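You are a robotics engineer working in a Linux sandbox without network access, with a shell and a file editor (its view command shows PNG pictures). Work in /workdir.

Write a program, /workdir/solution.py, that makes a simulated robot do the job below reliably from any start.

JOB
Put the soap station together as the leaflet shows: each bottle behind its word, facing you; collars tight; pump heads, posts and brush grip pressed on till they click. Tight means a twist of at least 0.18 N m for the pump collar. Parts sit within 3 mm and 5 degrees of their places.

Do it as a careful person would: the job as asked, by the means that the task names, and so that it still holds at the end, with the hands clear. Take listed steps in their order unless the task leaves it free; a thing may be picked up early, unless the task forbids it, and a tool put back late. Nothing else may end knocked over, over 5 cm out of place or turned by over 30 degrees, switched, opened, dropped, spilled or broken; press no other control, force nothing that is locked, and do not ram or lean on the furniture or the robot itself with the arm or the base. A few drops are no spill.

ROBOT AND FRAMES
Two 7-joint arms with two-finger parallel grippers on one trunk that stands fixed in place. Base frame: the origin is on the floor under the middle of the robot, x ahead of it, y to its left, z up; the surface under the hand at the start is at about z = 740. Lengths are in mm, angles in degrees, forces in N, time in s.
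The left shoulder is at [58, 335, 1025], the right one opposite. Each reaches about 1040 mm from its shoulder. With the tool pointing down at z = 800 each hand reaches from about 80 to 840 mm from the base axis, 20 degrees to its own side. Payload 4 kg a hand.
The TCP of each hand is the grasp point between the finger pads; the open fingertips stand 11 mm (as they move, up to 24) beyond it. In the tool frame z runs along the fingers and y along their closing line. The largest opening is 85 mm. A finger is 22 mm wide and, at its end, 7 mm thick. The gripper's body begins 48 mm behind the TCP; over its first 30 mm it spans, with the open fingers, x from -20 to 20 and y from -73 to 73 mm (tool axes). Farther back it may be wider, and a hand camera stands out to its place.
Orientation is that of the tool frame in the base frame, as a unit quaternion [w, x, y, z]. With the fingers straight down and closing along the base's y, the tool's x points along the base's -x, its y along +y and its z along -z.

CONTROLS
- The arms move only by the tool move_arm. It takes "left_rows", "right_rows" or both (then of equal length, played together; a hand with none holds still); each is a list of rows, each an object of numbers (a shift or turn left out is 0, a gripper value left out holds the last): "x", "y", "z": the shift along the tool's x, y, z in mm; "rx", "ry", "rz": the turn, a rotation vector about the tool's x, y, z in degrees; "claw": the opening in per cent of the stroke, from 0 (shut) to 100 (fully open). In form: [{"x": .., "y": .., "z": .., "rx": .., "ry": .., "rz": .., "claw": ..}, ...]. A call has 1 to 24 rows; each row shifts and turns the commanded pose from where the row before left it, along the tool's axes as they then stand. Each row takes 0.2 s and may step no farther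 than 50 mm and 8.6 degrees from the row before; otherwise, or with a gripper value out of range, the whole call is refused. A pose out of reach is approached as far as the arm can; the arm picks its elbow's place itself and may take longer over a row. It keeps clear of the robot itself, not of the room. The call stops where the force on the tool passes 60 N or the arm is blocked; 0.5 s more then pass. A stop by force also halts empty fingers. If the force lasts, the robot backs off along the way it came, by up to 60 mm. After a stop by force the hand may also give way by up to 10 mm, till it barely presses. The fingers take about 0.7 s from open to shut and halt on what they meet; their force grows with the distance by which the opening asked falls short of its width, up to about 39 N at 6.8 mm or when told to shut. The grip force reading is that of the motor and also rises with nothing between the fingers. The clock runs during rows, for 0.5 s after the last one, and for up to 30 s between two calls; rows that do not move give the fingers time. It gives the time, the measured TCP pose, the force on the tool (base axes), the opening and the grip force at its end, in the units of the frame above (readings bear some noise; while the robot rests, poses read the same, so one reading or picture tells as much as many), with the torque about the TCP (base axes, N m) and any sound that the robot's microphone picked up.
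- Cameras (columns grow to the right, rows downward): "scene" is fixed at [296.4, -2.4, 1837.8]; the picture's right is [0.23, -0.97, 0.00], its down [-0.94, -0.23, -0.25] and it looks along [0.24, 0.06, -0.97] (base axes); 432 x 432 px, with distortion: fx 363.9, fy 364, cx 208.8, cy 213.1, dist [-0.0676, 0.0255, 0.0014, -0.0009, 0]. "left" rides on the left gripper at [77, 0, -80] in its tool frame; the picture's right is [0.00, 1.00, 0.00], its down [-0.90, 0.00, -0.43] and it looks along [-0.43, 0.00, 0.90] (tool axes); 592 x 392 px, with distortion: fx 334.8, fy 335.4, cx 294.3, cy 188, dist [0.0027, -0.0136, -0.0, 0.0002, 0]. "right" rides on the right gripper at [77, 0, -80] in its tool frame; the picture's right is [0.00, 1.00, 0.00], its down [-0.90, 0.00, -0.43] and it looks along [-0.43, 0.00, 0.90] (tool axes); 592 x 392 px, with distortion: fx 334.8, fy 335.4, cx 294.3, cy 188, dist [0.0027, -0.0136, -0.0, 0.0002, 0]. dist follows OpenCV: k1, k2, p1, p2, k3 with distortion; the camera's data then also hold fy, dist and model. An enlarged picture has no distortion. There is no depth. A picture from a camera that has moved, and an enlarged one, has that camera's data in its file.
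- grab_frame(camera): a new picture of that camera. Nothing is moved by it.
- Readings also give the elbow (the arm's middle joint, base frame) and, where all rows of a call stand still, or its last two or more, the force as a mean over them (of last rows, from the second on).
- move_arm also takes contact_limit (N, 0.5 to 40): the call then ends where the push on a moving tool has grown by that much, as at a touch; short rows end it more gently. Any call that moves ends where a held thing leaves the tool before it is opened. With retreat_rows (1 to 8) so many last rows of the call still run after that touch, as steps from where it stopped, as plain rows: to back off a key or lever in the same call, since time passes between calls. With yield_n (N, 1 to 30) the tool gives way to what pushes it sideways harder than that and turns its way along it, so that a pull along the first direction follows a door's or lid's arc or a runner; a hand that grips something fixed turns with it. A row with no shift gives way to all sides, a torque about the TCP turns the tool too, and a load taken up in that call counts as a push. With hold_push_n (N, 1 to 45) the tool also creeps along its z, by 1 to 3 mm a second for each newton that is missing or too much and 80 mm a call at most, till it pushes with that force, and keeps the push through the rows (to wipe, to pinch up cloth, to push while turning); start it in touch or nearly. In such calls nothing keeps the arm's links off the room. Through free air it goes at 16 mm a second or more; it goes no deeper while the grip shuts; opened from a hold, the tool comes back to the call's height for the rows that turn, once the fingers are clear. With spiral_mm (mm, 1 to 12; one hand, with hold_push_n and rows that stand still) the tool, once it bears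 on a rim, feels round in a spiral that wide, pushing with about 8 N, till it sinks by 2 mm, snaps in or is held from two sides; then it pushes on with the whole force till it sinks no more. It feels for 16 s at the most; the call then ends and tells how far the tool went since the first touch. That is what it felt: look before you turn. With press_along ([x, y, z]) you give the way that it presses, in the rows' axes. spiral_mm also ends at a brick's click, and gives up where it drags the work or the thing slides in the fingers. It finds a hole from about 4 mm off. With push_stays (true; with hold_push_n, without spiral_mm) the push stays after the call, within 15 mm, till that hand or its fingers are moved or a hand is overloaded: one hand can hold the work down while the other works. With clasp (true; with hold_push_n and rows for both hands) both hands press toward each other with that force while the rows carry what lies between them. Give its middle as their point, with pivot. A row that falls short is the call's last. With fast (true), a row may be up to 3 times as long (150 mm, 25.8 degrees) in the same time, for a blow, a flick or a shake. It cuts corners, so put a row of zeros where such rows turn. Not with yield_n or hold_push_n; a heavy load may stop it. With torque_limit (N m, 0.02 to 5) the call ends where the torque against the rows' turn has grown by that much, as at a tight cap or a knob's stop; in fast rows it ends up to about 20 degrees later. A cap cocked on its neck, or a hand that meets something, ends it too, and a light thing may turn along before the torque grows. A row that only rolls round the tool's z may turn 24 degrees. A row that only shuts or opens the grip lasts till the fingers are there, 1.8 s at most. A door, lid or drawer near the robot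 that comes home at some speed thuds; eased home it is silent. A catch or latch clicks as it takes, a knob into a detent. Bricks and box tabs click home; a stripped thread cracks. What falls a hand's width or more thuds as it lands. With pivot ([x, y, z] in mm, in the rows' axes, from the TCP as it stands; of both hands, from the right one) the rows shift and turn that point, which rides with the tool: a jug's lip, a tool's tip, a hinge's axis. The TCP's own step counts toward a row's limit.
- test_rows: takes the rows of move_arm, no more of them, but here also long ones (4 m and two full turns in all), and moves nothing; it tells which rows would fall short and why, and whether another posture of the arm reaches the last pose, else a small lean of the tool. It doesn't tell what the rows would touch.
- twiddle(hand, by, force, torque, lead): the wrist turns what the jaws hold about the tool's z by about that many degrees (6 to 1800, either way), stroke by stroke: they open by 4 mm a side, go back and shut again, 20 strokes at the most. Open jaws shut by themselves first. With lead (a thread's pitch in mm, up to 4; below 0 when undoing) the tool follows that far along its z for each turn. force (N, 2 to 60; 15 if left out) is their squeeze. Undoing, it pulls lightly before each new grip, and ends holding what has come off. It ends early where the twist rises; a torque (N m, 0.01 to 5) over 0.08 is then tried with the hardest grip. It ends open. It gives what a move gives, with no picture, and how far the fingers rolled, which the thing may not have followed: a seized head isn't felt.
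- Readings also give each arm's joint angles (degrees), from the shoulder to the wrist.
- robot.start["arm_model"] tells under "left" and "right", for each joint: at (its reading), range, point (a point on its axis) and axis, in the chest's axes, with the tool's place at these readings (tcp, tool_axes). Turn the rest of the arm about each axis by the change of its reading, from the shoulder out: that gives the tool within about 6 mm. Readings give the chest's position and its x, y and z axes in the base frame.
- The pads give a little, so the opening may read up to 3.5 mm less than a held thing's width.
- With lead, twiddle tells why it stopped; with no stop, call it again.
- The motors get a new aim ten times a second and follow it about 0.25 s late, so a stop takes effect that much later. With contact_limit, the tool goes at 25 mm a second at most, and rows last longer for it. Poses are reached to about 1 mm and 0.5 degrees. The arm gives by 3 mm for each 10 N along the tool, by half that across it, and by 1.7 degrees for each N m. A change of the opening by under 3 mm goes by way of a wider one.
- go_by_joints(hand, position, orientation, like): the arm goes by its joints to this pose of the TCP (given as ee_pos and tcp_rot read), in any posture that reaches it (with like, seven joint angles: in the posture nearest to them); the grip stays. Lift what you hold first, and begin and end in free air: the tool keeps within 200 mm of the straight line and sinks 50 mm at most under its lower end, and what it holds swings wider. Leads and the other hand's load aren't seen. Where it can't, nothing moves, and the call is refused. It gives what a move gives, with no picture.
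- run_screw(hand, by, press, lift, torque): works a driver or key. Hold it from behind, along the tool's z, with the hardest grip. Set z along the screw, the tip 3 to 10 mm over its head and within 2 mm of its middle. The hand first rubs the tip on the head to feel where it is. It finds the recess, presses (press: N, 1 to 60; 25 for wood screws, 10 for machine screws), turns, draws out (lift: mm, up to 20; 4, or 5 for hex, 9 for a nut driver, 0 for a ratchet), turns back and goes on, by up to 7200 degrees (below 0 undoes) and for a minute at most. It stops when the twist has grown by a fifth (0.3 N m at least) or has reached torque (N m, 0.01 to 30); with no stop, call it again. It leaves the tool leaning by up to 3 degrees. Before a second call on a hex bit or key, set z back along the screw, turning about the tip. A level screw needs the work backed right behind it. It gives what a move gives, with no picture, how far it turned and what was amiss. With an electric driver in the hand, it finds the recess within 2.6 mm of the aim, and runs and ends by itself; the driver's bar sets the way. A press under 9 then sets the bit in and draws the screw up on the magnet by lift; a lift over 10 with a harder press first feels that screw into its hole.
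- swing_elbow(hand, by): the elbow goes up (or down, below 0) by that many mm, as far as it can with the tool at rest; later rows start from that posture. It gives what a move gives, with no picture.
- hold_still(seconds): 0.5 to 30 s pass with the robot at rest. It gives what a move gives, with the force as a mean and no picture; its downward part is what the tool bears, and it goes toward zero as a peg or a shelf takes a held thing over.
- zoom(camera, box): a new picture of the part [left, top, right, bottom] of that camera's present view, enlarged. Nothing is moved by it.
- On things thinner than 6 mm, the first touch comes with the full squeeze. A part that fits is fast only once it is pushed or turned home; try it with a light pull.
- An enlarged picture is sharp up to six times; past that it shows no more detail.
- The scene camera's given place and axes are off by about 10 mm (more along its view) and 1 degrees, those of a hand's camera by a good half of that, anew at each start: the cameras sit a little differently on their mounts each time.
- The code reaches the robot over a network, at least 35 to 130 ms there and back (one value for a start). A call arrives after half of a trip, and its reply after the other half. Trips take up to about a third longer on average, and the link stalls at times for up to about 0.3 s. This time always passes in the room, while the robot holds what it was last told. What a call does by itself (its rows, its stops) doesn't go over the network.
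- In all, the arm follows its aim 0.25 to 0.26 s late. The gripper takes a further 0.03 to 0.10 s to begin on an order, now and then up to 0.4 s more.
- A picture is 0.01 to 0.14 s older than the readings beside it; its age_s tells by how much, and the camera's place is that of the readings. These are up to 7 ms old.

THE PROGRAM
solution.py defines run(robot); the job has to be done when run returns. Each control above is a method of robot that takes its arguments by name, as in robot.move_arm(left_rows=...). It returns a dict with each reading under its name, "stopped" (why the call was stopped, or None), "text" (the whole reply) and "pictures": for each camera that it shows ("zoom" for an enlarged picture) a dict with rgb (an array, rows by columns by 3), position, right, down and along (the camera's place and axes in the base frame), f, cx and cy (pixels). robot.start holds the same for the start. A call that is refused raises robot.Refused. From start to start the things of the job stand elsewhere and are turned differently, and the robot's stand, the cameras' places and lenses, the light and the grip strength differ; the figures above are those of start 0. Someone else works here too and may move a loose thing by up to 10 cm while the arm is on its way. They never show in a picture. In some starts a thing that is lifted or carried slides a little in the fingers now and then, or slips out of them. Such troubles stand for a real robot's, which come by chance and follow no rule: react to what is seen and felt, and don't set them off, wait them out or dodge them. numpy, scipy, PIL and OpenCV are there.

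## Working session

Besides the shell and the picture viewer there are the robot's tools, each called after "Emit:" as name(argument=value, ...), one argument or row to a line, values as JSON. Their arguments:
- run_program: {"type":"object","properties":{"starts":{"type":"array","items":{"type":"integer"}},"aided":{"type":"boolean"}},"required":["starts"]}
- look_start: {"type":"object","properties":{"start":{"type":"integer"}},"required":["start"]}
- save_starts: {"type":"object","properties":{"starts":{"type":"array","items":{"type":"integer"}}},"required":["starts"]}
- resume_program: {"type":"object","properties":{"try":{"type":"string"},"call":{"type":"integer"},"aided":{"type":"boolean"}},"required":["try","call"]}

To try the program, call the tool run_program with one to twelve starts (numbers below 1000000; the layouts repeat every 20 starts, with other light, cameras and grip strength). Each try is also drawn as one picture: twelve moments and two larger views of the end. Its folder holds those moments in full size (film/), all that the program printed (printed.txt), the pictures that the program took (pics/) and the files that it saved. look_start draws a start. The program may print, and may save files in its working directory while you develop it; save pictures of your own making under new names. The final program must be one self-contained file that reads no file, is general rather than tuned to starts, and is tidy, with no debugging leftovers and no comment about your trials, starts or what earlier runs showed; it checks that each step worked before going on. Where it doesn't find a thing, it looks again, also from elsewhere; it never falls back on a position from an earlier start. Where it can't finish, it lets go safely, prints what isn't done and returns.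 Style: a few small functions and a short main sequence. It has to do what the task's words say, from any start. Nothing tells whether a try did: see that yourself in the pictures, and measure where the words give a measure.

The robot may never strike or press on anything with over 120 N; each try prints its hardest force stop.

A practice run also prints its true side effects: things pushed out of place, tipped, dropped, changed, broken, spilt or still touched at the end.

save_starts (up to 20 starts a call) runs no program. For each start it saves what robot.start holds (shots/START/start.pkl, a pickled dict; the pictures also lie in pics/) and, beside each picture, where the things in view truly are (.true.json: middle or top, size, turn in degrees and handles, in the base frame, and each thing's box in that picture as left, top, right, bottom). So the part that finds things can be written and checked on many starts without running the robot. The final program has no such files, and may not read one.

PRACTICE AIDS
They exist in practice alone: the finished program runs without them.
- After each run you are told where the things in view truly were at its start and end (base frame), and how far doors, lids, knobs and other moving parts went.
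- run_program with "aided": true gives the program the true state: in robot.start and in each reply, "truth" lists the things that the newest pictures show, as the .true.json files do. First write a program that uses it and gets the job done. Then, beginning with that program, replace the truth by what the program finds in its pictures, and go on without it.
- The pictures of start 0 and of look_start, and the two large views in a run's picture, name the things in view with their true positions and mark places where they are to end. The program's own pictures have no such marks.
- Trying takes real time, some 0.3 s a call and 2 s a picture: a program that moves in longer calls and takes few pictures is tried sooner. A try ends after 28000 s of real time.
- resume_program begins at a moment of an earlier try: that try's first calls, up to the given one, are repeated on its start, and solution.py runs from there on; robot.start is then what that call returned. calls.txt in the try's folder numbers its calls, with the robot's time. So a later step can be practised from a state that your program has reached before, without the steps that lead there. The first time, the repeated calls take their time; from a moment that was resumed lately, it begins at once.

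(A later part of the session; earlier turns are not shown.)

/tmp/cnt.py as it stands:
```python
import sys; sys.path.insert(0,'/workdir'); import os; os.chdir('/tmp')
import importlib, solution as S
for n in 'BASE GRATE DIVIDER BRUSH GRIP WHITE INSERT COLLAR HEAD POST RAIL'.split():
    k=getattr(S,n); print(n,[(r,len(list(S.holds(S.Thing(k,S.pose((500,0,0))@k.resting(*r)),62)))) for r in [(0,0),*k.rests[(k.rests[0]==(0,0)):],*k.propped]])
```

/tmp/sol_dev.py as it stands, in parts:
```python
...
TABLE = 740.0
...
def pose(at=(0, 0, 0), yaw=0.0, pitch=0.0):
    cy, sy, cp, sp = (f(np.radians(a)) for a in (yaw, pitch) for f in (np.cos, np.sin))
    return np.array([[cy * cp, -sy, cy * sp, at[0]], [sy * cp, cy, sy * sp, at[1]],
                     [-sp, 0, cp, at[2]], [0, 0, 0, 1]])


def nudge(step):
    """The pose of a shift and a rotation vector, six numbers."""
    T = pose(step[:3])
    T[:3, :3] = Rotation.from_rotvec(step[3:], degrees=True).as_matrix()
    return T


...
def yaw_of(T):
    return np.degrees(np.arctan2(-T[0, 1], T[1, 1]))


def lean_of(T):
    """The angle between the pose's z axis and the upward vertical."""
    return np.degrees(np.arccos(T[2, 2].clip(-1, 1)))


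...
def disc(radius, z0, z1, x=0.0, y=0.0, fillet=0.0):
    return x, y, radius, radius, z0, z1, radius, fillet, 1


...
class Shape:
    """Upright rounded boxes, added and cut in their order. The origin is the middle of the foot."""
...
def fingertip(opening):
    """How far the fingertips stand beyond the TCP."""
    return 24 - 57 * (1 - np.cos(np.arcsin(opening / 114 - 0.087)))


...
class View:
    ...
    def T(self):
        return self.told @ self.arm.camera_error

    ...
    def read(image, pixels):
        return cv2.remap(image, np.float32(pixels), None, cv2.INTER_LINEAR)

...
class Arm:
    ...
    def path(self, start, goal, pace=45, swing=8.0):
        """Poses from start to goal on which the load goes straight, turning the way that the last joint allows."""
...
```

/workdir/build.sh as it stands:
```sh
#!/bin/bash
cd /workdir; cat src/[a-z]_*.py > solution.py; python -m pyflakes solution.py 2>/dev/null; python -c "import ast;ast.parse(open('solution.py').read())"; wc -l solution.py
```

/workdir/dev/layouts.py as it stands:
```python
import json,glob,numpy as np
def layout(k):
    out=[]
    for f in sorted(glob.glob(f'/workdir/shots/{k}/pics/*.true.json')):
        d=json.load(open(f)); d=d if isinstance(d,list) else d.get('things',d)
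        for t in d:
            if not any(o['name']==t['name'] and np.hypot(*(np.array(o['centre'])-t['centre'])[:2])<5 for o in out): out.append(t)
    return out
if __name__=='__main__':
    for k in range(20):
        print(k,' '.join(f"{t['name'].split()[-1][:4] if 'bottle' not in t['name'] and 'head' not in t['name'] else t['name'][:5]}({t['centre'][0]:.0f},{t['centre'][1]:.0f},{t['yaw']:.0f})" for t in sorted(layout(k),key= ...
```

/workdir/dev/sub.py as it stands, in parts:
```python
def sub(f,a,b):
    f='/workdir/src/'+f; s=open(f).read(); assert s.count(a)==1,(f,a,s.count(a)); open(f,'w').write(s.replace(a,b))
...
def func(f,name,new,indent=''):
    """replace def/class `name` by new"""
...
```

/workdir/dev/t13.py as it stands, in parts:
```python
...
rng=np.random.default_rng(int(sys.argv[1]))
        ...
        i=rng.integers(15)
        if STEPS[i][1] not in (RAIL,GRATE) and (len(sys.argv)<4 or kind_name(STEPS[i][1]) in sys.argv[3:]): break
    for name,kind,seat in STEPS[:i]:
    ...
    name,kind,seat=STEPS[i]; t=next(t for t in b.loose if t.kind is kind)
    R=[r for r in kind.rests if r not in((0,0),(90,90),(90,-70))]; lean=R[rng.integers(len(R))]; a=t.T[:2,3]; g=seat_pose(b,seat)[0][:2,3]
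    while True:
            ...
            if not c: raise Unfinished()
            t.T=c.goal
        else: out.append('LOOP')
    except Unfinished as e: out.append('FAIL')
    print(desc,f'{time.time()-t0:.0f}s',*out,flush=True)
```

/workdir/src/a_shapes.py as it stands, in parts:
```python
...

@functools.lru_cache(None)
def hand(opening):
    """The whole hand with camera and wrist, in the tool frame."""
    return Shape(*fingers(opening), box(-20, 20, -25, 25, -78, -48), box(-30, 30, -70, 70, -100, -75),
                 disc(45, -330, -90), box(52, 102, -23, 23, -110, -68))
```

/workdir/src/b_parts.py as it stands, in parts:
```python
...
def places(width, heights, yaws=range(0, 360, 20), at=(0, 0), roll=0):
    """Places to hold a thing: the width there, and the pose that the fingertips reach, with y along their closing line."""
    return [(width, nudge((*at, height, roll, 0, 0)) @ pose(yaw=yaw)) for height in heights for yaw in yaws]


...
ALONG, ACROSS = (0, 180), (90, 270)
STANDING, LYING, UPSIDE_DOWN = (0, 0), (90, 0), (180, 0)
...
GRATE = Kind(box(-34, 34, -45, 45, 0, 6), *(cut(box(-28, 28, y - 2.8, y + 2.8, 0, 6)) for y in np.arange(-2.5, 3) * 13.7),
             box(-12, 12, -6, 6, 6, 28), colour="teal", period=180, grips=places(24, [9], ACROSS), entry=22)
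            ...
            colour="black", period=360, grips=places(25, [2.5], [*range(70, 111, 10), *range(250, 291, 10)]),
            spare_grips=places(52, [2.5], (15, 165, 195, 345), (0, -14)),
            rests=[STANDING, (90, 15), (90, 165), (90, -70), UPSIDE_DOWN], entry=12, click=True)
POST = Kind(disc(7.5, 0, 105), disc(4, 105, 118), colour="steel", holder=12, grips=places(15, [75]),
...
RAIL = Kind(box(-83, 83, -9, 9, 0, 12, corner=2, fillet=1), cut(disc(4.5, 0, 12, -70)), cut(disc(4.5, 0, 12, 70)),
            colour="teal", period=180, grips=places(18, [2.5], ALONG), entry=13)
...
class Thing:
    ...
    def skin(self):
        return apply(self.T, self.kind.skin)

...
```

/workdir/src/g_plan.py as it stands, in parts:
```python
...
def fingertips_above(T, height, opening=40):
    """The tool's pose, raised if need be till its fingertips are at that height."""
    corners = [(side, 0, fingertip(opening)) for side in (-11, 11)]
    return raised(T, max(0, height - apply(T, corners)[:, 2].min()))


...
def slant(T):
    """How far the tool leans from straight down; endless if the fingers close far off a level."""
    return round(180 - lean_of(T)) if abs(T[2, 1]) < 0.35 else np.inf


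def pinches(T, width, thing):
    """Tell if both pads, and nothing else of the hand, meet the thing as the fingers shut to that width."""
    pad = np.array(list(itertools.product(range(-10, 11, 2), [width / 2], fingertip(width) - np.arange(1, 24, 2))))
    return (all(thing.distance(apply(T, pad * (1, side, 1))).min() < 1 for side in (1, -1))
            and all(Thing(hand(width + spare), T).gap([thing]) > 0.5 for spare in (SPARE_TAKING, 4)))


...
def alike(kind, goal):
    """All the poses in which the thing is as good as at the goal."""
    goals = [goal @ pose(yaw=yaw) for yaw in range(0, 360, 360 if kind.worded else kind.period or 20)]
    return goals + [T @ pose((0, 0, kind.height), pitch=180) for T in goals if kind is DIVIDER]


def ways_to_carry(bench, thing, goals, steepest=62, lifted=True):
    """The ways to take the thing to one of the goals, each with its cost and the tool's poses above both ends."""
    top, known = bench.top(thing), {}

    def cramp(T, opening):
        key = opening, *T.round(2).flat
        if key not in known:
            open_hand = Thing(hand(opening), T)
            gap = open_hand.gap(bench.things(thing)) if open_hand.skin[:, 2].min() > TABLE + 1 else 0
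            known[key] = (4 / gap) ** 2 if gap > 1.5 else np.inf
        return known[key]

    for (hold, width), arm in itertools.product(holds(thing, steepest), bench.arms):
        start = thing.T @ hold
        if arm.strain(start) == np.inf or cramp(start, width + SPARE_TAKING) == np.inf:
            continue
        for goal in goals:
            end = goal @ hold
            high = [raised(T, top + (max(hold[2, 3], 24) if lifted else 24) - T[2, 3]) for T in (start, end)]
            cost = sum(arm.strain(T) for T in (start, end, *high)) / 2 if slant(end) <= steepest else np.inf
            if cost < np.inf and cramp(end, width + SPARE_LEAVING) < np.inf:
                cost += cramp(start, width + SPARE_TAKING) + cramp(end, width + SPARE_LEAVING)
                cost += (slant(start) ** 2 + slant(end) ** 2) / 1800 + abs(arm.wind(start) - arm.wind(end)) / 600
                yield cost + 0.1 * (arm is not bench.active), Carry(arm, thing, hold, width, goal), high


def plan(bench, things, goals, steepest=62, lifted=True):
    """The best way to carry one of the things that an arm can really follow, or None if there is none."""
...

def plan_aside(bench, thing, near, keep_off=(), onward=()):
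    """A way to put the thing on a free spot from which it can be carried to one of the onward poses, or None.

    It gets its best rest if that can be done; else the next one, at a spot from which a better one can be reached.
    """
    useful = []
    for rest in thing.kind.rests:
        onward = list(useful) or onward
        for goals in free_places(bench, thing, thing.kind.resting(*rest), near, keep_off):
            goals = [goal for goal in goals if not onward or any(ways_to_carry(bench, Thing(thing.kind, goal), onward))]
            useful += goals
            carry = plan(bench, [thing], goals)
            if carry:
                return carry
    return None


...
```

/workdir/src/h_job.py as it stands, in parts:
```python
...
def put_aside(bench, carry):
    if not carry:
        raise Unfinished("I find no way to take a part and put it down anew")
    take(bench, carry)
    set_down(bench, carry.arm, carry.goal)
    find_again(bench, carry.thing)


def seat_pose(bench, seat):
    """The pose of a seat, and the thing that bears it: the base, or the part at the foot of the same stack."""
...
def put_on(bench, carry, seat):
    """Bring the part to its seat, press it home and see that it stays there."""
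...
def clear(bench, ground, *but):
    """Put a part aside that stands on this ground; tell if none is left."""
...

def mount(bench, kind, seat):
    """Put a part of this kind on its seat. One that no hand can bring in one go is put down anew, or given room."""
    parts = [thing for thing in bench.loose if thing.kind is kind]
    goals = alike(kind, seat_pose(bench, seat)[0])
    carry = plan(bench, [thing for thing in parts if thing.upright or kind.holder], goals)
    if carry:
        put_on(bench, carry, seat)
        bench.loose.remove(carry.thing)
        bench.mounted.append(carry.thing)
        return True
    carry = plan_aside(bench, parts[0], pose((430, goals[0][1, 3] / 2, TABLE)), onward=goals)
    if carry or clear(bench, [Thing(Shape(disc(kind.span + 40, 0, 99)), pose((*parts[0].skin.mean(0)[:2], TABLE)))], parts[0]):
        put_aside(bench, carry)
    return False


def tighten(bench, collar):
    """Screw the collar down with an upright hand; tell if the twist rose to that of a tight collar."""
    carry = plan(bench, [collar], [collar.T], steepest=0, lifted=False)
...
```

```bash
cd /workdir && python dev/lg.py 023_start150 1040 1070 | cut -c1-200 | head -12; cat dev/cases.txt; cat dev/t7.py | head -30
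```

```text
1043 DROPPED RAIL [426.7 54.1 834.3] 0.60
1043 LOST RAIL
1063 FIT again 0.60 0 RAIL 0.27 [427.4 53.6 840.3] yaw 72.2 tilt 0.2 | off [14.4 9.6 94.3] true yaw 72.00 tilt 0
1063 FIT again 0.60 0.12 RAIL 0.27 [427.5 53.9 840.6] yaw 72.2 tilt 0.2 | off [14.5 9.9 94.6] true yaw 72.00 tilt 0
1063 FIT again 0.77 0 RAIL 0.89 [412.5 44.8 746. ] yaw 72.1 tilt 0.0 | off [-0.5 0.8 0. ] true yaw 72.00 tilt 0
1063 FIT again 0.77 0.12 RAIL 0.90 [412.5 44.9 746.2] yaw 72.1 tilt 0.0 | off [-0.5 0.9 0.2] true yaw 72.00 tilt 0
1063 FIT again 0.37 0 RAIL 0.62 [407.5 29.4 746. ] yaw 72.1 tilt 0.0 | off [-5.5 -14.6 0. ] true yaw 72.00 tilt 0
1063 FIT again 0.37 0.12 RAIL 0.62 [407.5 29.5 746.3] yaw 72.1 tilt 0.0 | off [-5.5 -14.5 0.3] true yaw 72.00 tilt 0
1063 FIT again 0.28 0 RAIL 0.36 [415. 45.3 758. ] yaw 72.6 tilt 0.0 | off [2. 1.3 12. ] true yaw 72.00 tilt 0
1063 FIT again 0.28 0.12 RAIL 0.90 [412.5 44.9 746.2] yaw 72.1 tilt 0.0 | off [-0.5 0.9 0.2] true yaw 72.00 tilt 0
1063 FIT again 0.20 0 RAIL 0.24 [408.2 24.2 758. ] yaw 72.5 tilt 0.0 | off [-4.8 -19.8 12. ] true yaw 72.00 tilt 0
1063 FIT again 0.20 0.12 RAIL 0.62 [407.3 28.8 746.2] yaw 72.1 tilt 0.0 | off [-5.7 -15.2 0.2] true yaw 72.00 tilt 0
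023_start140:481:524:INSERT 023_start141:184:214:DIVIDER 023_start141:653:680:COLLAR 023_start141:966:990:HEAD 023_start141:1903:1925:HEAD 023_start142:427:450:INSERT 023_start142:789:812:POST 023_start147:160:188:DIVIDER 023_start147:1624:1640:TEAL 023_start147:1696:1716:POST 023_start150:714:735:POST 023_start140:702:725:HEAD 023_start145:1307:1330:HEAD 023_start145:379:400:WHITE 023_start145:712:735:INSERT 023_start141:601:625:COLLAR 021_start101:409:430:INSERT 021_start100:223:237:GRIP 021_start105:190:210:BRUSH 021_start107:218:247:BRUSH 021_start102:774:800:POST 021_start106:481:524:INSERT
# offline test of sightings on recorded pictures: t7.py run:t0:t1:KIND ...
import sys; sys.path.insert(0,'/workdir/dev')
from dv import *
class B:
    def __init__(s,th): s.all=th; s.loose=[t for t in th if t.kind is not BASE]; s.fixed=[]; s.mounted=[]; s.base=next((t for t in th if t.kind is BASE),Thing(BASE,pose()))
    def things(s,*but): return [t for t in s.all if t not in but]
def test(run,t0,t1,kn,within=200):
    path=glob.glob(f'/workdir/runs/*{run}')[-1]+'/snaps.pk'
    P=[r for r in records(path) if 'pic' in r]; idx=[i for i,r in enumerate(P) if t0<=r['t']<=t1][:3]
    V,arms=load(path,'run',set(idx)); V=[v for v in V if v]; kind=getattr(sol_dev,kn)
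    tr=[t for v in V for t in v.truth if 'tilt' in t]; aim=V[0].T[:3,3]+V[0].T[:3,2]*(V[0].T[2,3]-TABLE)/-V[0].T[2,2]
    mine=sorted([t for t in tr if NAMES.get(t['name']) is kind],key=lambda t:norm(aim[:2]-t['centre'][:2])+30*(t['tilt']<20))[0]
    th=true_things([t for t in tr if t['tilt']<20 and (t['name']!=mine['name'] or norm(np.subtract(t['centre'],mine['centre']))>8)]); thing=Thing(kind,pose((aim[0],aim[1],900)))
    b=B(th+[thing]); t=time.time(); sol_dev.log_fit=lambda *a:None
    f=sorted(sightings(b,thing,V,within),key=lambda w:-w[0]); out=[]
    for m,T in f:
        c=apply(T,(0,-14.6*(kind is HEAD),kind.height/2))
        if not any(norm(c-o[1])<3 and abs(o[2]-lean_of(T))<8 for o in out): out.append((m,c,lean_of(T)))
    print(run[-3:],kn,'true',mine['centre'],mine['tilt'],f'{time.time()-t:.0f}s',*[f"| {m:.2f} {(c-mine['centre']).round()} {l:.0f}" for m,c,l in out[:3]],flush=True)
    return [overlay(V[0],[Thing(kind,f[0][1])],3,crop=300)] if f else []
if __name__=='__main__':
    ims=[]
    for a in sys.argv[1:]:
        r,t0,t1,k=a.split(':'); ims+=test(r,float(t0),float(t1),k)
    if ims: sheet(ims,['']*len(ims),'/tmp/m.png',6)
```

```bash
cd /workdir && tail -5 runs/023_start150/log.txt | cut -c1-200; cat runs/023_start150/printed.txt | tail -3; grep -E 'FIT (survey|refit) BASE' runs/023_start150/log.txt | tail -1; grep -E 'FAILED' runs/023_start150/log.txt; sed -n 1,40p dev/t5.py
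```

```text
1063 FIT again 0.12 0.12 RAIL 0.30 [413.5  27.8 778.7] yaw 72.1 tilt 0.0 | off [  0.5 -16.2  32.7] true yaw 72.00 tilt 0
1063 FAILED cloth rail I find no way to put a part down anew
1078     l [ 388.9  567.7 1054.7] F [-0.1  0.3 -0.7] w 85.10 j [ 14  24  72  91 -22  82 -45] 
1078    move [ 390.  570. 1050.] err [-1.9 -1.6 -4.7  0.4  0.5 -0.1]
1078 cpu 217.68
FAILED HANDS insert I lost sight of a part
FAILED cloth rail I find no way to put a part down anew
1001 FIT refit BASE 0.83 [531.2  14.4 764. ] yaw -86.6 tilt 0.0 | off [0.2 0.4 0. ] true yaw -87.00 tilt 0
 522 FAILED HANDS insert I lost sight of a part
1063 FAILED cloth rail I find no way to put a part down anew
# offline planner test on the true layouts
import sys; sys.path.insert(0,'/workdir/dev')
from dv import *
from layouts import layout
class Rb:
    start={'chest position':[0,0,1025],'arm_model':{s:{'point':[0,[58,335*g,0]]} for s,g in(('left',1),('right',-1))},'t':0,
      **{s+k:v for s,g in(('left',1),('right',-1)) for k,v in(('_tcp_rot',[0,0,1,0]),('_ee_pos',[400,400*g,1050]),('_grip_width',85),('_joint angles',[0]*6+[100]))}}
    def test_rows(s,**k): return {'text':'ok'}
def make(k):
    b=Bench(Rb()); L=layout(k); th=true_things(L)
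    th=sorted(th,key=lambda t:([BASE]+LOOSE).index(t.kind))
    for t in th: t.T[2,3]=TABLE+t.kind.holder
    b.base,*b.loose=th
    edge=max([b.base.T[0,3]+(110 if abs(abs(yaw_of(b.base.T))-90)<30 else 200)]+[t.T[0,3]+50 for t in b.loose if abs(t.T[1,3]-b.base.T[1,3]+30)<210])
    b.fixed=[holder(HOLDER,INSERT,th),holder(BOARD,POST,th),Thing(LEAFLET,pose((edge-10,b.base.T[1,3],TABLE),pitch=25))]
    for f in sorted(glob.glob('/workdir/runs/01[3-9]*/log.txt')+glob.glob('/workdir/runs/0[2-9]*/log.txt')):
        if int(f.split('start')[1].split('/')[0])%20==k:
            for l in open(f):
                if ' leaflet (' in l:
                    w=l.split(); c=complex(w[2]); b.fixed[-1].T=pose((c.real,c.imag,TABLE),float(w[3]),25)
    X,Y=np.meshgrid(np.arange(-290,90,2)+10*round(b.base.T[0,3]/10),np.arange(-540,500,2)+10*round(b.base.T[1,3]/10)); b.spots=(X+1j*Y).ravel()
    return b
Bench.park=lambda s,a:None
if __name__=='__main__':
  out=[]
  def lg(*a):
      if a[0]=='PLAN': out.append(f"{a[1][:4]}:{a[2][0]}{a[5]:.0f},{a[6]:.0f}/{a[3]:.1f}")
  sol_dev.log=lg
  for k in map(int,sys.argv[1:] or range(20)):
    b=make(k); t0=time.time(); out.clear()
    def do(c): c.thing.T=c.goal; b.active=c.arm; c.arm.aim=raised(c.goal@c.hold,100)
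    try:
      if abs(wrap(yaw_of(b.base.T)+90))>12:
        poses,ground=plan_turn(b); out.append(f'pivot{poses[0][:2,3]-b.base.T[:2,3]}')
        for t in b.loose:
            if not t.kind.holder and clearance(t.skin,ground).min()<8: do(plan_aside(b,t,t.T,ground))
        for g in poses:
            if abs(step_of(inv(g)@b.base.T)).max()>4:
                c=plan(b,[b.base],[g],lifted=False)
                if c: do(c)
```

```bash
cd /workdir && python - <<'E'
import sys; sys.path.insert(0,'dev')
from sub import *
sub('g_plan.py','range(-10, 11, 2), [width / 2]','range(-7, 8, 2), [width / 2]')
sub('b_parts.py','rests=[STANDING, (90, 15), (90, 165), (90, -70), UPSIDE_DOWN]','rests=[STANDING, (29, 15), (29, 165), (90, 15), (90, 165), (90, -70), UPSIDE_DOWN]')
func('h_job.py','mount','''
def mount(bench, kind, seat):
    """Put a part of this kind on its seat. One that no hand can bring in one go is put down anew, or given room."""
    parts = [thing for thing in bench.loose if thing.kind is kind]
    goals = alike(kind, seat_pose(bench, seat)[0])
    carry = plan(bench, [thing for thing in parts if thing.upright or kind.holder], goals)
    if carry:
        put_on(bench, carry, seat)
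        bench.loose.remove(carry.thing)
        bench.mounted.append(carry.thing)
        return True
    carry = plan_aside(bench, parts[0], pose((430, goals[0][1, 3] / 2, TABLE)), onward=goals)
    surroundings = Thing(Shape(disc(kind.span + 40, 0, 99)), pose((*parts[0].skin.mean(0)[:2], TABLE)))
    if not carry and not clear(bench, [surroundings], parts[0]):
        return False
    put_aside(bench, carry)
    return False
''')
s=open('dev/t13.py').read()
s=s.replace("STEPS[i][1] not in (RAIL,GRATE) and ","").replace("if r not in((0,0),(90,90),(90,-70))]","if r not in((90,90),(90,-70)) and r[0]!=29 and (r!=(0,0) or len(kind.rests)==1 or rng.random()<.5)]")
s=s.replace("            t.T=c.goal\n","            t.T=c.goal\n            if 5<lean_of(t.T)<35: t.T=pose((*t.T[:2,3],TABLE),yaw_of(t.T))\n")
open('dev/t13.py','w').write(s)
E
./build.sh; python /tmp/cnt.py; (timeout 500 python dev/t13.py 1 10 HEAD > /tmp/a.txt 2>&1 &  timeout 500 python dev/t13.py 2 12 RAIL GRATE > /tmp/b.txt 2>&1; wait); cat /tmp/a.txt /tmp/b.txt | cut -c1-200
```

```text
1445 solution.py
BASE [((0, 0), 14)]
GRATE [((0, 0), 18)]
DIVIDER [((0, 0), 18), ((90, 90), 42), ((90, 0), 36)]
BRUSH [((0, 0), 162), ((90, 0), 54), ((153, 0), 60)]
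GRIP [((0, 0), 162), ((90, 0), 54), ((180, 0), 162)]
WHITE [((0, 0), 36), ((90, 0), 40), ((90, 20), 40), ((90, -20), 40)]
INSERT [((0, 0), 162), ((83.4, 0), 66), ((68, 0), 66), ((102, 0), 36)]
COLLAR [((0, 0), 162), ((90, 0), 54), ((180, 0), 162)]
HEAD [((0, 0), 90), ((29, 15), 0), ((29, 165), 0), ((90, 15), 4), ((90, 165), 4), ((90, -70), 50), ((180, 0), 98)]
POST [((0, 0), 162), ((90, 0), 90), ((72, 0), 138), ((105, 0), 134)]
RAIL [((0, 0), 18)]
8 HANDS pump head lean (180, 0) at [469. 236.] yaw -89 gap 12 107s r60,30>90/4.0 l30,60>0/3.3 l0,0>0/0.4
15 HANDS pump head lean (0, 0) at [ 594. -131.] yaw 94 gap 30 2s r0,0>0/0.7
8 HANDS pump head lean (90, 15) at [402.  11.] yaw -165 gap 30 221s FAIL
15 cloth rail lean (0, 0) at [ 336. -210.] yaw -158 gap 16 1s l0,0>0/0.3
2 cloth rail lean (0, 0) at [321.  51.] yaw -107 gap 30 0s l0,0>0/0.2
7 cloth rail lean (0, 0) at [ 431. -110.] yaw 7 gap 30 0s l0,0>0/0.8
15 cloth rail lean (0, 0) at [ 305. -220.] yaw -78 gap 30 0s l0,0>0/0.3
1 sponge grate lean (0, 0) at [ 524. -472.] yaw 115 gap 30 0s r0,0>0/1.1
5 sponge grate lean (0, 0) at [ 374. -434.] yaw 109 gap 30 0s r0,0>0/1.2
5 sponge grate lean (0, 0) at [ 399. -464.] yaw 139 gap 21 0s r0,0>0/1.2
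5 cloth rail lean (0, 0) at [ 464. -147.] yaw -109 gap 30 0s r15,15>0/0.7
11 sponge grate lean (0, 0) at [ 482. -191.] yaw -42 gap 15 0s r0,0>0/1.1
18 sponge grate lean (0, 0) at [ 323. -366.] yaw -118 gap 30 0s r15,15>0/1.4
17 sponge grate lean (0, 0) at [ 591. -397.] yaw -136 gap 30 0s r15,15>0/1.4
5 cloth rail lean (0, 0) at [ 421. -283.] yaw 165 gap 30 0s l15,15>0/1.1
```

```bash
cd /workdir && python - <<'E'
import sys; sys.path.insert(0,'dev')
from sub import *
sub('g_plan.py','''any(ways_to_carry(bench, Thing(thing.kind, goal), onward))]''','''any(ways_to_carry(bench, let_go(thing.kind, goal), onward))]''')
sub('g_plan.py','''def plan_aside(''','''def let_go(kind, T):
    """A thing as it ends up on the table when let go in this pose: from a slight lean it rights itself."""
    return Thing(kind, pose((*T[:2, 3], TABLE), yaw_of(T)) if lean_of(T) < 30 else T)


def plan_aside(''')
E
./build.sh; (timeout 560 python dev/t13.py 1 10 HEAD > /tmp/a.txt 2>&1 &  timeout 560 python dev/t5.py > /tmp/b.txt 2>&1; wait); cat /tmp/a.txt | cut -c1-200; wc -l /tmp/b.txt; grep -ciE 'fail|none|error' /tmp/b.txt; cut -c1-330 /tmp/b.txt | head -5
```

```text
1450 solution.py
8 HANDS pump head lean (180, 0) at [469. 236.] yaw -89 gap 12 149s r60,30>90/4.0 l30,60>0/3.3 l0,0>0/0.4
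15 HANDS pump head lean (0, 0) at [ 594. -131.] yaw 94 gap 30 2s r0,0>0/0.7
8 HANDS pump head lean (90, 15) at [402.  11.] yaw -165 gap 30 53s l0,61>29/2.5 l0,0>0/0.4
8 DISHES pump head lean (90, 15) at [466.  57.] yaw 3 gap 10 283s FAIL
12 /tmp/b.txt
0
0 33s GRAT:r15,15/1.3 DIVI:r30,30/1.5 WHIT:l15,15/0.5 TEAL:r15,15/0.7 INSE:l15,15/1.4 RAIL:l30,30/1.5
1 40s DIVI:r30,30/1.7 WHIT:l0,0/0.4 TEAL:l0,0/0.5
2 37s DIVI:l30,30/1.6 WHIT:l0,0/0.3 TEAL:r0,0/0.2 INSE:l15,15/1.3
3 53s pivot[0. 0.] BASE:l0,0/0.9 | GRAT:r0,0/1.6 DIVI:r30,30/1.5 WHIT:l0,0/0.1 TEAL:l0,0/0.1
4 50s pivot[  0. -40.] BASE:r0,0/0.2 BASE:r0,0/0.8 | DIVI:r30,30/1.5 WHIT:l15,15/0.5 TEAL:r0,0/0.3 INSE:l15,15/1.3
```

```bash
cd /workdir && python - <<'E'
import sys; sys.path.insert(0,'dev')
from sub import *
sub('b_parts.py','''spare_grips=places(52, [2.5], (15, 165, 195, 345), (0, -14)),''','''spare_grips=places(52, [2.5], (15, 165, 195, 345), (0, -14)) + places(19, [9.5], ALONG, (0, 13), 90),''')
func('g_plan.py','holds','''
@functools.lru_cache(None)
def holds(kind, up, steepest):
    """Poses of the tool in a thing's frame, each with the width, in which it can be gripped while that direction is up."""
    thing = Thing(kind, nudge(np.r_[0, 0, 0, Rotation.align_vectors([(0, 0, 1)], [up])[0].as_rotvec(degrees=True)]))
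    grips, foot, found = kind.grips if thing.upright else [*kind.grips, *kind.spare_grips], thing.skin[:, 2].min(), []
    for (width, place), tilt in itertools.product(grips, range(-180, 180, 15)):
        along, across = np.cos(np.radians(tilt)), np.sin(np.radians(tilt))
        rise = max(6 * along, -20 * along) + 11 * abs(across) + 2 * across ** 2
        T = thing.T @ place @ pose((0, 0, rise), pitch=180 + tilt) @ pose((0, 0, 6 - fingertip(width)))
        T = fingertips_above(T, foot + 2, width)
        if slant(T) <= steepest and pinches(T, width, thing):
            found.append((inv(thing.T) @ T, width))
    return found
''')
sub('g_plan.py','itertools.product(holds(thing, steepest), bench.arms)','itertools.product(holds(thing.kind, tuple(thing.T[2, :3].round(3)), steepest), bench.arms)')
E
sed -i 's/S.holds(S.Thing(k,S.pose((500,0,0))@k.resting(\*r)),62)/S.holds(k,tuple(k.resting(*r)[2,:3].round(3)),62)/' /tmp/cnt.py
./build.sh; python /tmp/cnt.py;  (timeout 500 python dev/t13.py 1 16 HEAD > /tmp/a.txt 2>&1 &  timeout 500 python dev/t5.py > /tmp/b.txt 2>&1; wait); cat /tmp/a.txt | cut -c1-200; wc -l /tmp/b.txt; grep -ciE 'fail|none|error' /tmp/b.txt; cut -c1-230 /tmp/b.txt | tail -9
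```

```text
1452 solution.py
BASE [((0, 0), 14)]
GRATE [((0, 0), 18)]
DIVIDER [((0, 0), 18), ((90, 90), 42), ((90, 0), 36)]
BRUSH [((0, 0), 162), ((90, 0), 54), ((153, 0), 60)]
GRIP [((0, 0), 162), ((90, 0), 54), ((180, 0), 162)]
WHITE [((0, 0), 36), ((90, 0), 40), ((90, 20), 40), ((90, -20), 40)]
INSERT [((0, 0), 162), ((83.4, 0), 66), ((68, 0), 66), ((102, 0), 36)]
COLLAR [((0, 0), 162), ((90, 0), 54), ((180, 0), 162)]
HEAD [((0, 0), 90), ((29, 15), 0), ((29, 165), 0), ((90, 15), 22), ((90, 165), 22), ((90, -70), 66), ((180, 0), 98)]
POST [((0, 0), 162), ((90, 0), 90), ((72, 0), 138), ((105, 0), 134)]
RAIL [((0, 0), 18)]
8 HANDS pump head lean (180, 0) at [469. 236.] yaw -89 gap 12 149s r60,30>90/3.9 l55,30>90/5.8 l0,61>29/2.3 l0,0>0/0.4
15 HANDS pump head lean (0, 0) at [ 594. -131.] yaw 94 gap 30 1s r0,0>0/0.7
8 HANDS pump head lean (90, 15) at [402.  11.] yaw -165 gap 30 29s l0,61>29/2.5 l0,0>0/0.4
8 DISHES pump head lean (90, 15) at [466.  57.] yaw 3 gap 10 190s FAIL
13 /tmp/b.txt
0
4 45s pivot[  0. -40.] BASE:r0,0/0.2 BASE:r0,0/0.8 | DIVI:r30,30/1.5 WHIT:l15,15/0.5 TEAL:r0,0/0.3 INSE:l15,15/1.3
5 29s DIVI:r30,30/1.5 WHIT:l15,15/0.7 TEAL:r15,15/1.4 INSE:l15,15/1.5
6 28s GRAT:r15,15/1.4 DIVI:r30,30/1.5 WHIT:l0,0/0.5 TEAL:l15,15/0.5 HEAD:l30,30/2.2 POST:r30,30/1.5
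7 28s GRAT:r0,0/1.3 DIVI:r30,30/1.6 WHIT:l15,15/0.7 TEAL:l15,15/0.9 INSE:l15,15/1.3 POST:r30,30/1.3
8 40s GRAT:r15,15/1.7 DIVI:r30,30/1.7 WHIT:l0,0/0.2 TEAL:l0,0/0.2
9 52s pivot[  0. -60.] TEAL:l0,0/0.1 BASE:l0,0/0.0 BASE:l0,0/0.2 BASE:l0,0/0.1 | DIVI:r30,30/1.8 WHIT:l0,0/0.8 TEAL:l15,15/0.6
10 34s DIVI:r30,30/1.5 WHIT:l0,0/0.2 TEAL:l0,0/0.5
11 35s DIVI:r30,30/1.5 WHIT:l0,0/0.2 TEAL:l0,0/0.2
12 30s DIVI:r30,30/2.0 WHIT:r0,0/0.2 TEAL:l15,15/1.0
```

```bash
cd /workdir && python -m cProfile -o /tmp/p.out dev/t5.py 5 | cut -c1-100; python -c "
import pstats; pstats.Stats('/tmp/p.out').sort_stats('cumtime').print_stats(16)" | tail -20 | cut -c1-150; uptime; ps aux --sort=-%cpu | head -4 | cut -c1-150
```

```text
5 36s DIVI:r30,30/1.5 WHIT:l15,15/0.7 TEAL:r15,15/1.4 INSE:l15,15/1.5

   ncalls  tottime  percall  cumtime  percall filename:lineno(function)
    395/1    0.007    0.000   36.995   36.995 {built-in method builtins.exec}
        1    0.012    0.012   36.995   36.995 dev/t5.py:1(<module>)
       17    0.010    0.001   35.890    2.111 /tmp/sol_dev.py:1061(plan)
   395/47    0.013    0.000   35.401    0.753 {built-in method builtins.sorted}
     7568    0.009    0.000   35.375    0.005 /tmp/sol_dev.py:1063(<genexpr>)
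     7572    0.571    0.000   35.366    0.005 /tmp/sol_dev.py:1035(ways_to_carry)
     4813    0.183    0.000   24.414    0.005 /tmp/sol_dev.py:288(gap)
    26480    0.273    0.000   23.118    0.001 /tmp/sol_dev.py:1039(cramp)
    37222    0.267    0.000   21.131    0.001 /tmp/sol_dev.py:285(distance)
    37222    5.945    0.000   17.817    0.000 /tmp/sol_dev.py:123(distance)
    74444   11.538    0.000   11.538    0.000 /tmp/sol_dev.py:103(rounded)
       12    0.140    0.012    4.517    0.376 /tmp/sol_dev.py:1014(holds)
   100932    0.727    0.000    4.119    0.000 /tmp/sol_dev.py:654(strain)
    24126    0.100    0.000    4.107    0.000 {built-in method builtins.sum}
   120630    0.096    0.000    4.007    0.000 /tmp/sol_dev.py:1054(<genexpr>)
     1044    0.062    0.000    3.763    0.004 /tmp/sol_dev.py:1007(pinches)


 04:39:21 up 10:34,  0 users,  load average: 1.26, 1.79, 1.59
USER       PID %CPU %MEM    VSZ   RSS TTY      STAT START   TIME COMMAND
root         1  0.4  0.3  68520 13820 ?        S<Ll Dec21   2:52 /process_api --firecracker-init --addr 0.0.0.0:2024 --max-ws-buffer-size 32768 --bloc
root      7186  0.3  0.0      0     0 ?        I    03:17   0:18 [kdamond.0]
```

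```bash
cd /workdir && ./build.sh && python dev/lint.py
```

```text
1452 solution.py
```

Emit:
run_program(
  starts=[181,187,190,192,195,197],
  aided=true,
)

```text
start 181: the program ran to its end; ended at 993 s after 479 calls; force stops 0; side effects: none; picture: runs/025_start181/film.png
truly, at the start (base frame, mm): soap station base middle [554.0, 12.0, 764.0], turned -93.0 degrees; white soap bottle middle [353.0, 459.0, 795.0], turned -76.0 degrees; pump insert middle [563.0, 367.0, 810.0], turned 90.0 degrees; teal soap bottle middle [452.0, 297.0, 795.0], turned 45.0 degrees; pump insert middle [563.0, 307.0, 810.0], turned 90.0 degrees; sponge divider middle [510.0, -196.0, 783.0], turned -99.0 degrees; sponge grate middle [463.0, -458.0, 754.0], turned -154.0 degrees; brush head middle [322.0, 6.0, 762.0], turned 82.0 degrees; cloth rail middle [384.0, -98.0, 746.0], turned 161.0 degrees; pump collar middle [691.0, 216.0, 749.0], turned 149.0 degrees; pump head middle [439.0, 97.0, 749.0], turned 133.0 degrees; rail post middle [500.0, -255.0, 811.0], turned 81.0 degrees; pump collar middle [325.0, 322.0, 749.0], turned -130.0 degrees; pump head middle [443.0, 177.0, 749.0], turned 10.0 degrees; rail post middle [491.0, -308.0, 811.0], turned 81.0 degrees; brush grip middle [583.0, -388.0, 756.0], turned 50.0 degrees
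truly, at the end (base frame, mm): soap station base middle [554.0, 12.0, 764.0], turned -93.0 degrees; white soap bottle middle [539.0, -39.0, 807.0], turned -91.0 degrees; teal soap bottle middle [536.0, -105.0, 807.0], turned -90.0 degrees; sponge divider middle [543.0, 72.0, 783.0], turned -93.0 degrees; sponge grate middle [543.0, 28.0, 766.0], turned -93.0 degrees; brush head middle [548.0, 118.0, 774.0], turned 114.0 degrees; cloth rail middle [610.0, 78.0, 885.0], turned 87.0 degrees; pump collar middle [536.0, -105.0, 858.0], turned 140.0 degrees; pump head middle [525.0, -38.0, 894.0], turned -92.0 degrees; rail post middle [606.0, 8.0, 833.0], turned 107.0 degrees; pump collar middle [539.0, -39.0, 858.0], turned -171.0 degrees; pump head middle [522.0, -108.0, 894.0], turned -77.0 degrees; rail post middle [612.0, 148.0, 833.0], turned 88.0 degrees; brush grip middle [548.0, 118.0, 802.0], turned 103.0 degrees; pizza box lid flap middle [455.0, -703.0, 741.0], turned to 0.0 degrees (shut 90.0, open 0.0); pizza box left lid wing middle [349.0, -811.0, 741.0], turned to 0.0 degrees (shut 90.0, open 0.0)
truly, parts that move: pizza box lid flap turns from 90 (shut) to 0 (open) degrees: 0 at the start, 0 to 0 on the way, 0 at the end; pizza box lid turns from 90 (shut) to 0 (open) degrees: 0 at the start, 0 to 0 on the way, 0 at the end; pizza box left lid wing turns from 90 (shut) to 0 (open) degrees: 0 at the start, 0 to 0 on the way, 0 at the end

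start 187: the program ran to its end; ended at 812 s after 391 calls; force stops 0; side effects: none; picture: runs/025_start187/film.png
truly, at the start (base frame, mm): soap station base middle [613.0, 0.0, 764.0], turned -92.0 degrees; white soap bottle middle [474.0, 321.0, 795.0], turned 24.0 degrees; pump insert middle [607.0, 276.0, 810.0], turned 85.0 degrees; teal soap bottle middle [459.0, 181.0, 795.0], turned 37.0 degrees; pump insert middle [602.0, 217.0, 810.0], turned 85.0 degrees; sponge divider middle [630.0, -293.0, 783.0], turned -97.0 degrees; sponge grate middle [484.0, -427.0, 754.0], turned 165.0 degrees; brush head middle [418.0, -276.0, 762.0], turned -80.0 degrees; cloth rail middle [394.0, -136.0, 746.0], turned 123.0 degrees; pump collar middle [433.0, 85.0, 749.0], turned -167.0 degrees; pump head middle [394.0, 289.0, 749.0], turned 118.0 degrees; rail post middle [623.0, -352.0, 811.0], turned 83.0 degrees; pump collar middle [491.0, -241.0, 749.0], turned 13.0 degrees; pump head middle [341.0, 123.0, 749.0], turned -12.0 degrees; rail post middle [616.0, -405.0, 811.0], turned 83.0 degrees; brush grip middle [352.0, -400.0, 756.0], turned 67.0 degrees
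truly, at the end (base frame, mm): soap station base middle [613.0, 0.0, 764.0], turned -92.0 degrees; white soap bottle middle [599.0, -51.0, 807.0], turned -92.0 degrees; pump insert middle [599.0, -51.0, 836.0], turned 72.0 degrees; sponge divider middle [601.0, 61.0, 783.0], turned -91.0 degrees; sponge grate middle [601.0, 17.0, 766.0], turned 88.0 degrees; brush head middle [605.0, 106.0, 774.0], turned -74.0 degrees; cloth rail middle [668.0, 66.0, 885.0], turned 88.0 degrees; pump head middle [585.0, -51.0, 894.0], turned -92.0 degrees; rail post middle [665.0, -3.0, 833.0], turned 110.0 degrees; pump collar middle [599.0, -51.0, 858.0], turned 24.0 degrees; rail post middle [669.0, 137.0, 833.0], turned 130.0 degrees; brush grip middle [605.0, 106.0, 802.0], turned 52.0 degrees; pizza box lid flap middle [505.0, -753.0, 741.0], turned to 0.0 degrees (shut 90.0, open 0.0); pizza box left lid wing middle [399.0, -861.0, 741.0], turned to 0.0 degrees (shut 90.0, open 0.0); pizza box lid middle [505.0, -864.0, 741.0], turned to 0.0 degrees (shut 90.0, open 0.0); post holder middle [624.0, -347.0, 753.0], turned -97.0 degrees
truly, parts that move: pizza box lid flap turns from 90 (shut) to 0 (open) degrees: 0 at the start, 0 to 0 on the way, 0 at the end; pizza box left lid wing turns from 90 (shut) to 0 (open) degrees: 0 at the start, 0 to 0 on the way, 0 at the end; pizza box lid turns from 90 (shut) to 0 (open) degrees: 0 at the start, 0 to 0 on the way, 0 at the end

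start 190: the program ran to its end; ended at 861 s after 417 calls; force stops 0; side effects: none; picture: runs/025_start190/film.png
truly, at the start (base frame, mm): soap station base middle [531.0, 14.0, 764.0], turned -86.0 degrees; white soap bottle middle [440.0, 348.0, 795.0], turned 42.0 degrees; pump insert middle [555.0, 330.0, 810.0], turned 90.0 degrees; teal soap bottle middle [377.0, 224.0, 795.0], turned -138.0 degrees; pump insert middle [555.0, 270.0, 810.0], turned 90.0 degrees; sponge divider middle [554.0, -198.0, 783.0], turned -95.0 degrees; sponge grate middle [381.0, -445.0, 754.0], turned 71.0 degrees; brush head middle [644.0, -417.0, 762.0], turned 89.0 degrees; cloth rail middle [392.0, -280.0, 746.0], turned 39.0 degrees; pump collar middle [740.0, 323.0, 749.0], turned 134.0 degrees; pump head middle [399.0, 71.0, 749.0], turned 112.0 degrees; rail post middle [549.0, -258.0, 811.0], turned 85.0 degrees; pump collar middle [413.0, -61.0, 749.0], turned 145.0 degrees; pump head middle [289.0, 85.0, 749.0], turned -58.0 degrees; rail post middle [544.0, -311.0, 811.0], turned 85.0 degrees; brush grip middle [378.0, -151.0, 756.0], turned -3.0 degrees
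truly, at the end (base frame, mm): soap station base middle [531.0, 14.0, 764.0], turned -86.0 degrees; white soap bottle middle [522.0, -39.0, 807.0], turned -86.0 degrees; pump insert middle [526.0, -104.0, 836.0], turned 46.0 degrees; teal soap bottle middle [526.0, -104.0, 807.0], turned -86.0 degrees; pump insert middle [523.0, -39.0, 836.0], turned 64.0 degrees; sponge divider middle [515.0, 72.0, 783.0], turned -86.0 degrees; sponge grate middle [518.0, 28.0, 766.0], turned 93.0 degrees; brush head middle [511.0, 117.0, 774.0], turned 137.0 degrees; cloth rail middle [579.0, 85.0, 885.0], turned 94.0 degrees; pump collar middle [522.0, -39.0, 858.0], turned 70.0 degrees; pump head middle [508.0, -40.0, 894.0], turned -86.0 degrees; rail post middle [583.0, 15.0, 833.0], turned 118.0 degrees; pump collar middle [526.0, -104.0, 858.0], turned 125.0 degrees; pump head middle [512.0, -105.0, 894.0], turned -88.0 degrees; rail post middle [575.0, 155.0, 833.0], turned 98.0 degrees; brush grip middle [511.0, 117.0, 802.0], turned 34.0 degrees
truly, parts that move: pizza box lid flap turns from 90 (shut) to 0 (open) degrees: 0 at the start, 0 to 0 on the way, 0 at the end

start 192: the program ran to its end; ended at 825 s after 399 calls; force stops 0; side effects: none; picture: runs/025_start192/film.png
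truly, at the start (base frame, mm): soap station base middle [548.0, -39.0, 764.0], turned -94.0 degrees; white soap bottle middle [363.0, 202.0, 795.0], turned -74.0 degrees; pump insert middle [587.0, 258.0, 810.0], turned 74.0 degrees; teal soap bottle middle [467.0, 221.0, 795.0], turned 74.0 degrees; pump insert middle [571.0, 201.0, 810.0], turned 74.0 degrees; sponge divider middle [507.0, -299.0, 783.0], turned -86.0 degrees; sponge grate middle [470.0, -582.0, 754.0], turned -49.0 degrees; brush head middle [353.0, -427.0, 762.0], turned 154.0 degrees; cloth rail middle [417.0, -60.0, 746.0], turned -80.0 degrees; pump collar middle [485.0, 296.0, 749.0], turned 105.0 degrees; pump head middle [338.0, -329.0, 749.0], turned -40.0 degrees; rail post middle [511.0, -358.0, 811.0], turned 94.0 degrees; pump collar middle [349.0, -124.0, 749.0], turned -159.0 degrees; pump head middle [285.0, -17.0, 749.0], turned 48.0 degrees; rail post middle [515.0, -411.0, 811.0], turned 94.0 degrees; brush grip middle [702.0, -367.0, 756.0], turned 167.0 degrees
truly, at the end (base frame, mm): soap station base middle [548.0, -39.0, 764.0], turned -94.0 degrees; white soap bottle middle [531.0, -90.0, 807.0], turned -93.0 degrees; teal soap bottle middle [526.0, -156.0, 807.0], turned -93.0 degrees; sponge divider middle [539.0, 21.0, 783.0], turned -94.0 degrees; sponge grate middle [537.0, -22.0, 766.0], turned -94.0 degrees; brush head middle [544.0, 67.0, 774.0], turned -153.0 degrees; cloth rail middle [604.0, 26.0, 885.0], turned -94.0 degrees; pump collar middle [531.0, -90.0, 858.0], turned 60.0 degrees; pump head middle [517.0, -89.0, 894.0], turned -94.0 degrees; rail post middle [609.0, 95.0, 833.0], turned 161.0 degrees; pump collar middle [526.0, -156.0, 858.0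], turned 173.0 degrees; pump head middle [512.0, -156.0, 894.0], turned -94.0 degrees; rail post middle [600.0, -45.0, 833.0], turned 137.0 degrees; brush grip middle [544.0, 67.0, 802.0], turned -142.0 degrees; pizza box lid flap middle [455.0, -803.0, 741.0], turned to 0.0 degrees (shut 90.0, open 0.0); post holder middle [510.0, -354.0, 753.0], turned -86.0 degrees
truly, parts that move: pizza box lid flap turns from 90 (shut) to 0 (open) degrees: 0 at the start, 0 to 0 on the way, 0 at the end

start 195: the program ran to its end; ended at 800 s after 381 calls; force stops 0; side effects: none; picture: runs/025_start195/film.png
truly, at the start (base frame, mm): soap station base middle [458.0, -1.0, 764.0], turned -88.0 degrees; white soap bottle middle [562.0, 429.0, 795.0], turned 155.0 degrees; pump insert middle [560.0, 287.0, 810.0], turned 95.0 degrees; teal soap bottle middle [449.0, 249.0, 795.0], turned -170.0 degrees; pump insert middle [565.0, 227.0, 810.0], turned 95.0 degrees; sponge divider middle [606.0, -251.0, 783.0], turned -95.0 degrees; sponge grate middle [385.0, -441.0, 754.0], turned 58.0 degrees; brush head middle [478.0, -327.0, 762.0], turned 158.0 degrees; cloth rail middle [311.0, -197.0, 746.0], turned -103.0 degrees; pump collar middle [338.0, 92.0, 749.0], turned 83.0 degrees; pump head middle [622.0, 20.0, 749.0], turned 39.0 degrees; rail post middle [601.0, -310.0, 811.0], turned 85.0 degrees; pump collar middle [598.0, 96.0, 749.0], turned 71.0 degrees; pump head middle [633.0, -83.0, 749.0], turned -176.0 degrees; rail post middle [596.0, -363.0, 811.0], turned 85.0 degrees; brush grip middle [442.0, -258.0, 756.0], turned 89.0 degrees
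truly, at the end (base frame, mm): soap station base middle [458.0, -1.0, 764.0], turned -88.0 degrees; white soap bottle middle [446.0, -53.0, 807.0], turned -88.0 degrees; pump insert middle [449.0, -120.0, 836.0], turned 48.0 degrees; teal soap bottle middle [449.0, -119.0, 807.0], turned -87.0 degrees; pump insert middle [447.0, -52.0, 836.0], turned 67.0 degrees; sponge divider middle [442.0, 59.0, 783.0], turned -88.0 degrees; sponge grate middle [446.0, 15.0, 766.0], turned 92.0 degrees; brush head middle [441.0, 104.0, 774.0], turned -166.0 degrees; cloth rail middle [508.0, 69.0, 885.0], turned -88.0 degrees; pump collar middle [446.0, -53.0, 858.0], turned 58.0 degrees; pump head middle [434.0, -121.0, 894.0], turned -88.0 degrees; rail post middle [510.0, -1.0, 833.0], turned 116.0 degrees; pump collar middle [449.0, -119.0, 858.0], turned 31.0 degrees; pump head middle [433.0, -53.0, 894.0], turned -89.0 degrees; rail post middle [506.0, 139.0, 833.0], turned 119.0 degrees; brush grip middle [441.0, 104.0, 802.0], turned 122.0 degrees

start 197: the program ran to its end; ended at 919 s after 438 calls; force stops 0; side effects: none; picture: runs/025_start197/film.png
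truly, at the start (base frame, mm): soap station base middle [658.0, 68.0, 764.0], turned -86.0 degrees; white soap bottle middle [470.0, 413.0, 795.0], turned 3.0 degrees; pump insert middle [661.0, 424.0, 810.0], turned 100.0 degrees; teal soap bottle middle [548.0, 299.0, 795.0], turned -149.0 degrees; pump insert middle [672.0, 365.0, 810.0], turned 100.0 degrees; sponge divider middle [648.0, -150.0, 783.0], turned -93.0 degrees; sponge grate middle [618.0, -418.0, 754.0], turned -119.0 degrees; brush head middle [540.0, -286.0, 762.0], turned 172.0 degrees; cloth rail middle [435.0, -20.0, 746.0], turned 44.0 degrees; pump collar middle [410.0, 290.0, 749.0], turned 163.0 degrees; pump head middle [507.0, 137.0, 749.0], turned 35.0 degrees; rail post middle [645.0, -210.0, 811.0], turned 87.0 degrees; pump collar middle [520.0, 210.0, 749.0], turned 143.0 degrees; pump head middle [422.0, 132.0, 749.0], turned -64.0 degrees; rail post middle [642.0, -263.0, 811.0], turned 87.0 degrees; brush grip middle [414.0, -226.0, 756.0], turned -46.0 degrees
truly, at the end (base frame, mm): soap station base middle [658.0, 68.0, 764.0], turned -86.0 degrees; white soap bottle middle [649.0, 15.0, 807.0], turned -86.0 degrees; teal soap bottle middle [654.0, -51.0, 807.0], turned -84.0 degrees; sponge divider middle [640.0, 126.0, 783.0], turned -86.0 degrees; sponge grate middle [644.0, 81.0, 766.0], turned -86.0 degrees; brush head middle [637.0, 170.0, 774.0], turned -177.0 degrees; cloth rail middle [704.0, 139.0, 885.0], turned 94.0 degrees; pump collar middle [649.0, 15.0, 858.0], turned 106.0 degrees; pump head middle [635.0, 14.0, 894.0], turned -86.0 degrees; rail post middle [699.0, 209.0, 833.0], turned 121.0 degrees; pump collar middle [654.0, -51.0, 858.0], turned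 150.0 degrees; pump head middle [640.0, -52.0, 894.0], turned -86.0 degrees; rail post middle [710.0, 70.0, 833.0], turned 113.0 degrees; brush grip middle [637.0, 170.0, 802.0], turned -6.0 degrees; pizza box lid flap middle [555.0, -653.0, 741.0], turned to 0.0 degrees (shut 90.0, open 0.0); pizza box left lid wing middle [449.0, -761.0, 741.0], turned to 0.0 degrees (shut 90.0, open 0.0)
truly, parts that move: pizza box lid flap turns from 90 (shut) to 0 (open) degrees: 0 at the start, 0 to 0 on the way, 0 at the end; pizza box left lid wing turns from 90 (shut) to 0 (open) degrees: 0 at the start, 0 to 0 on the way, 0 at the end
```

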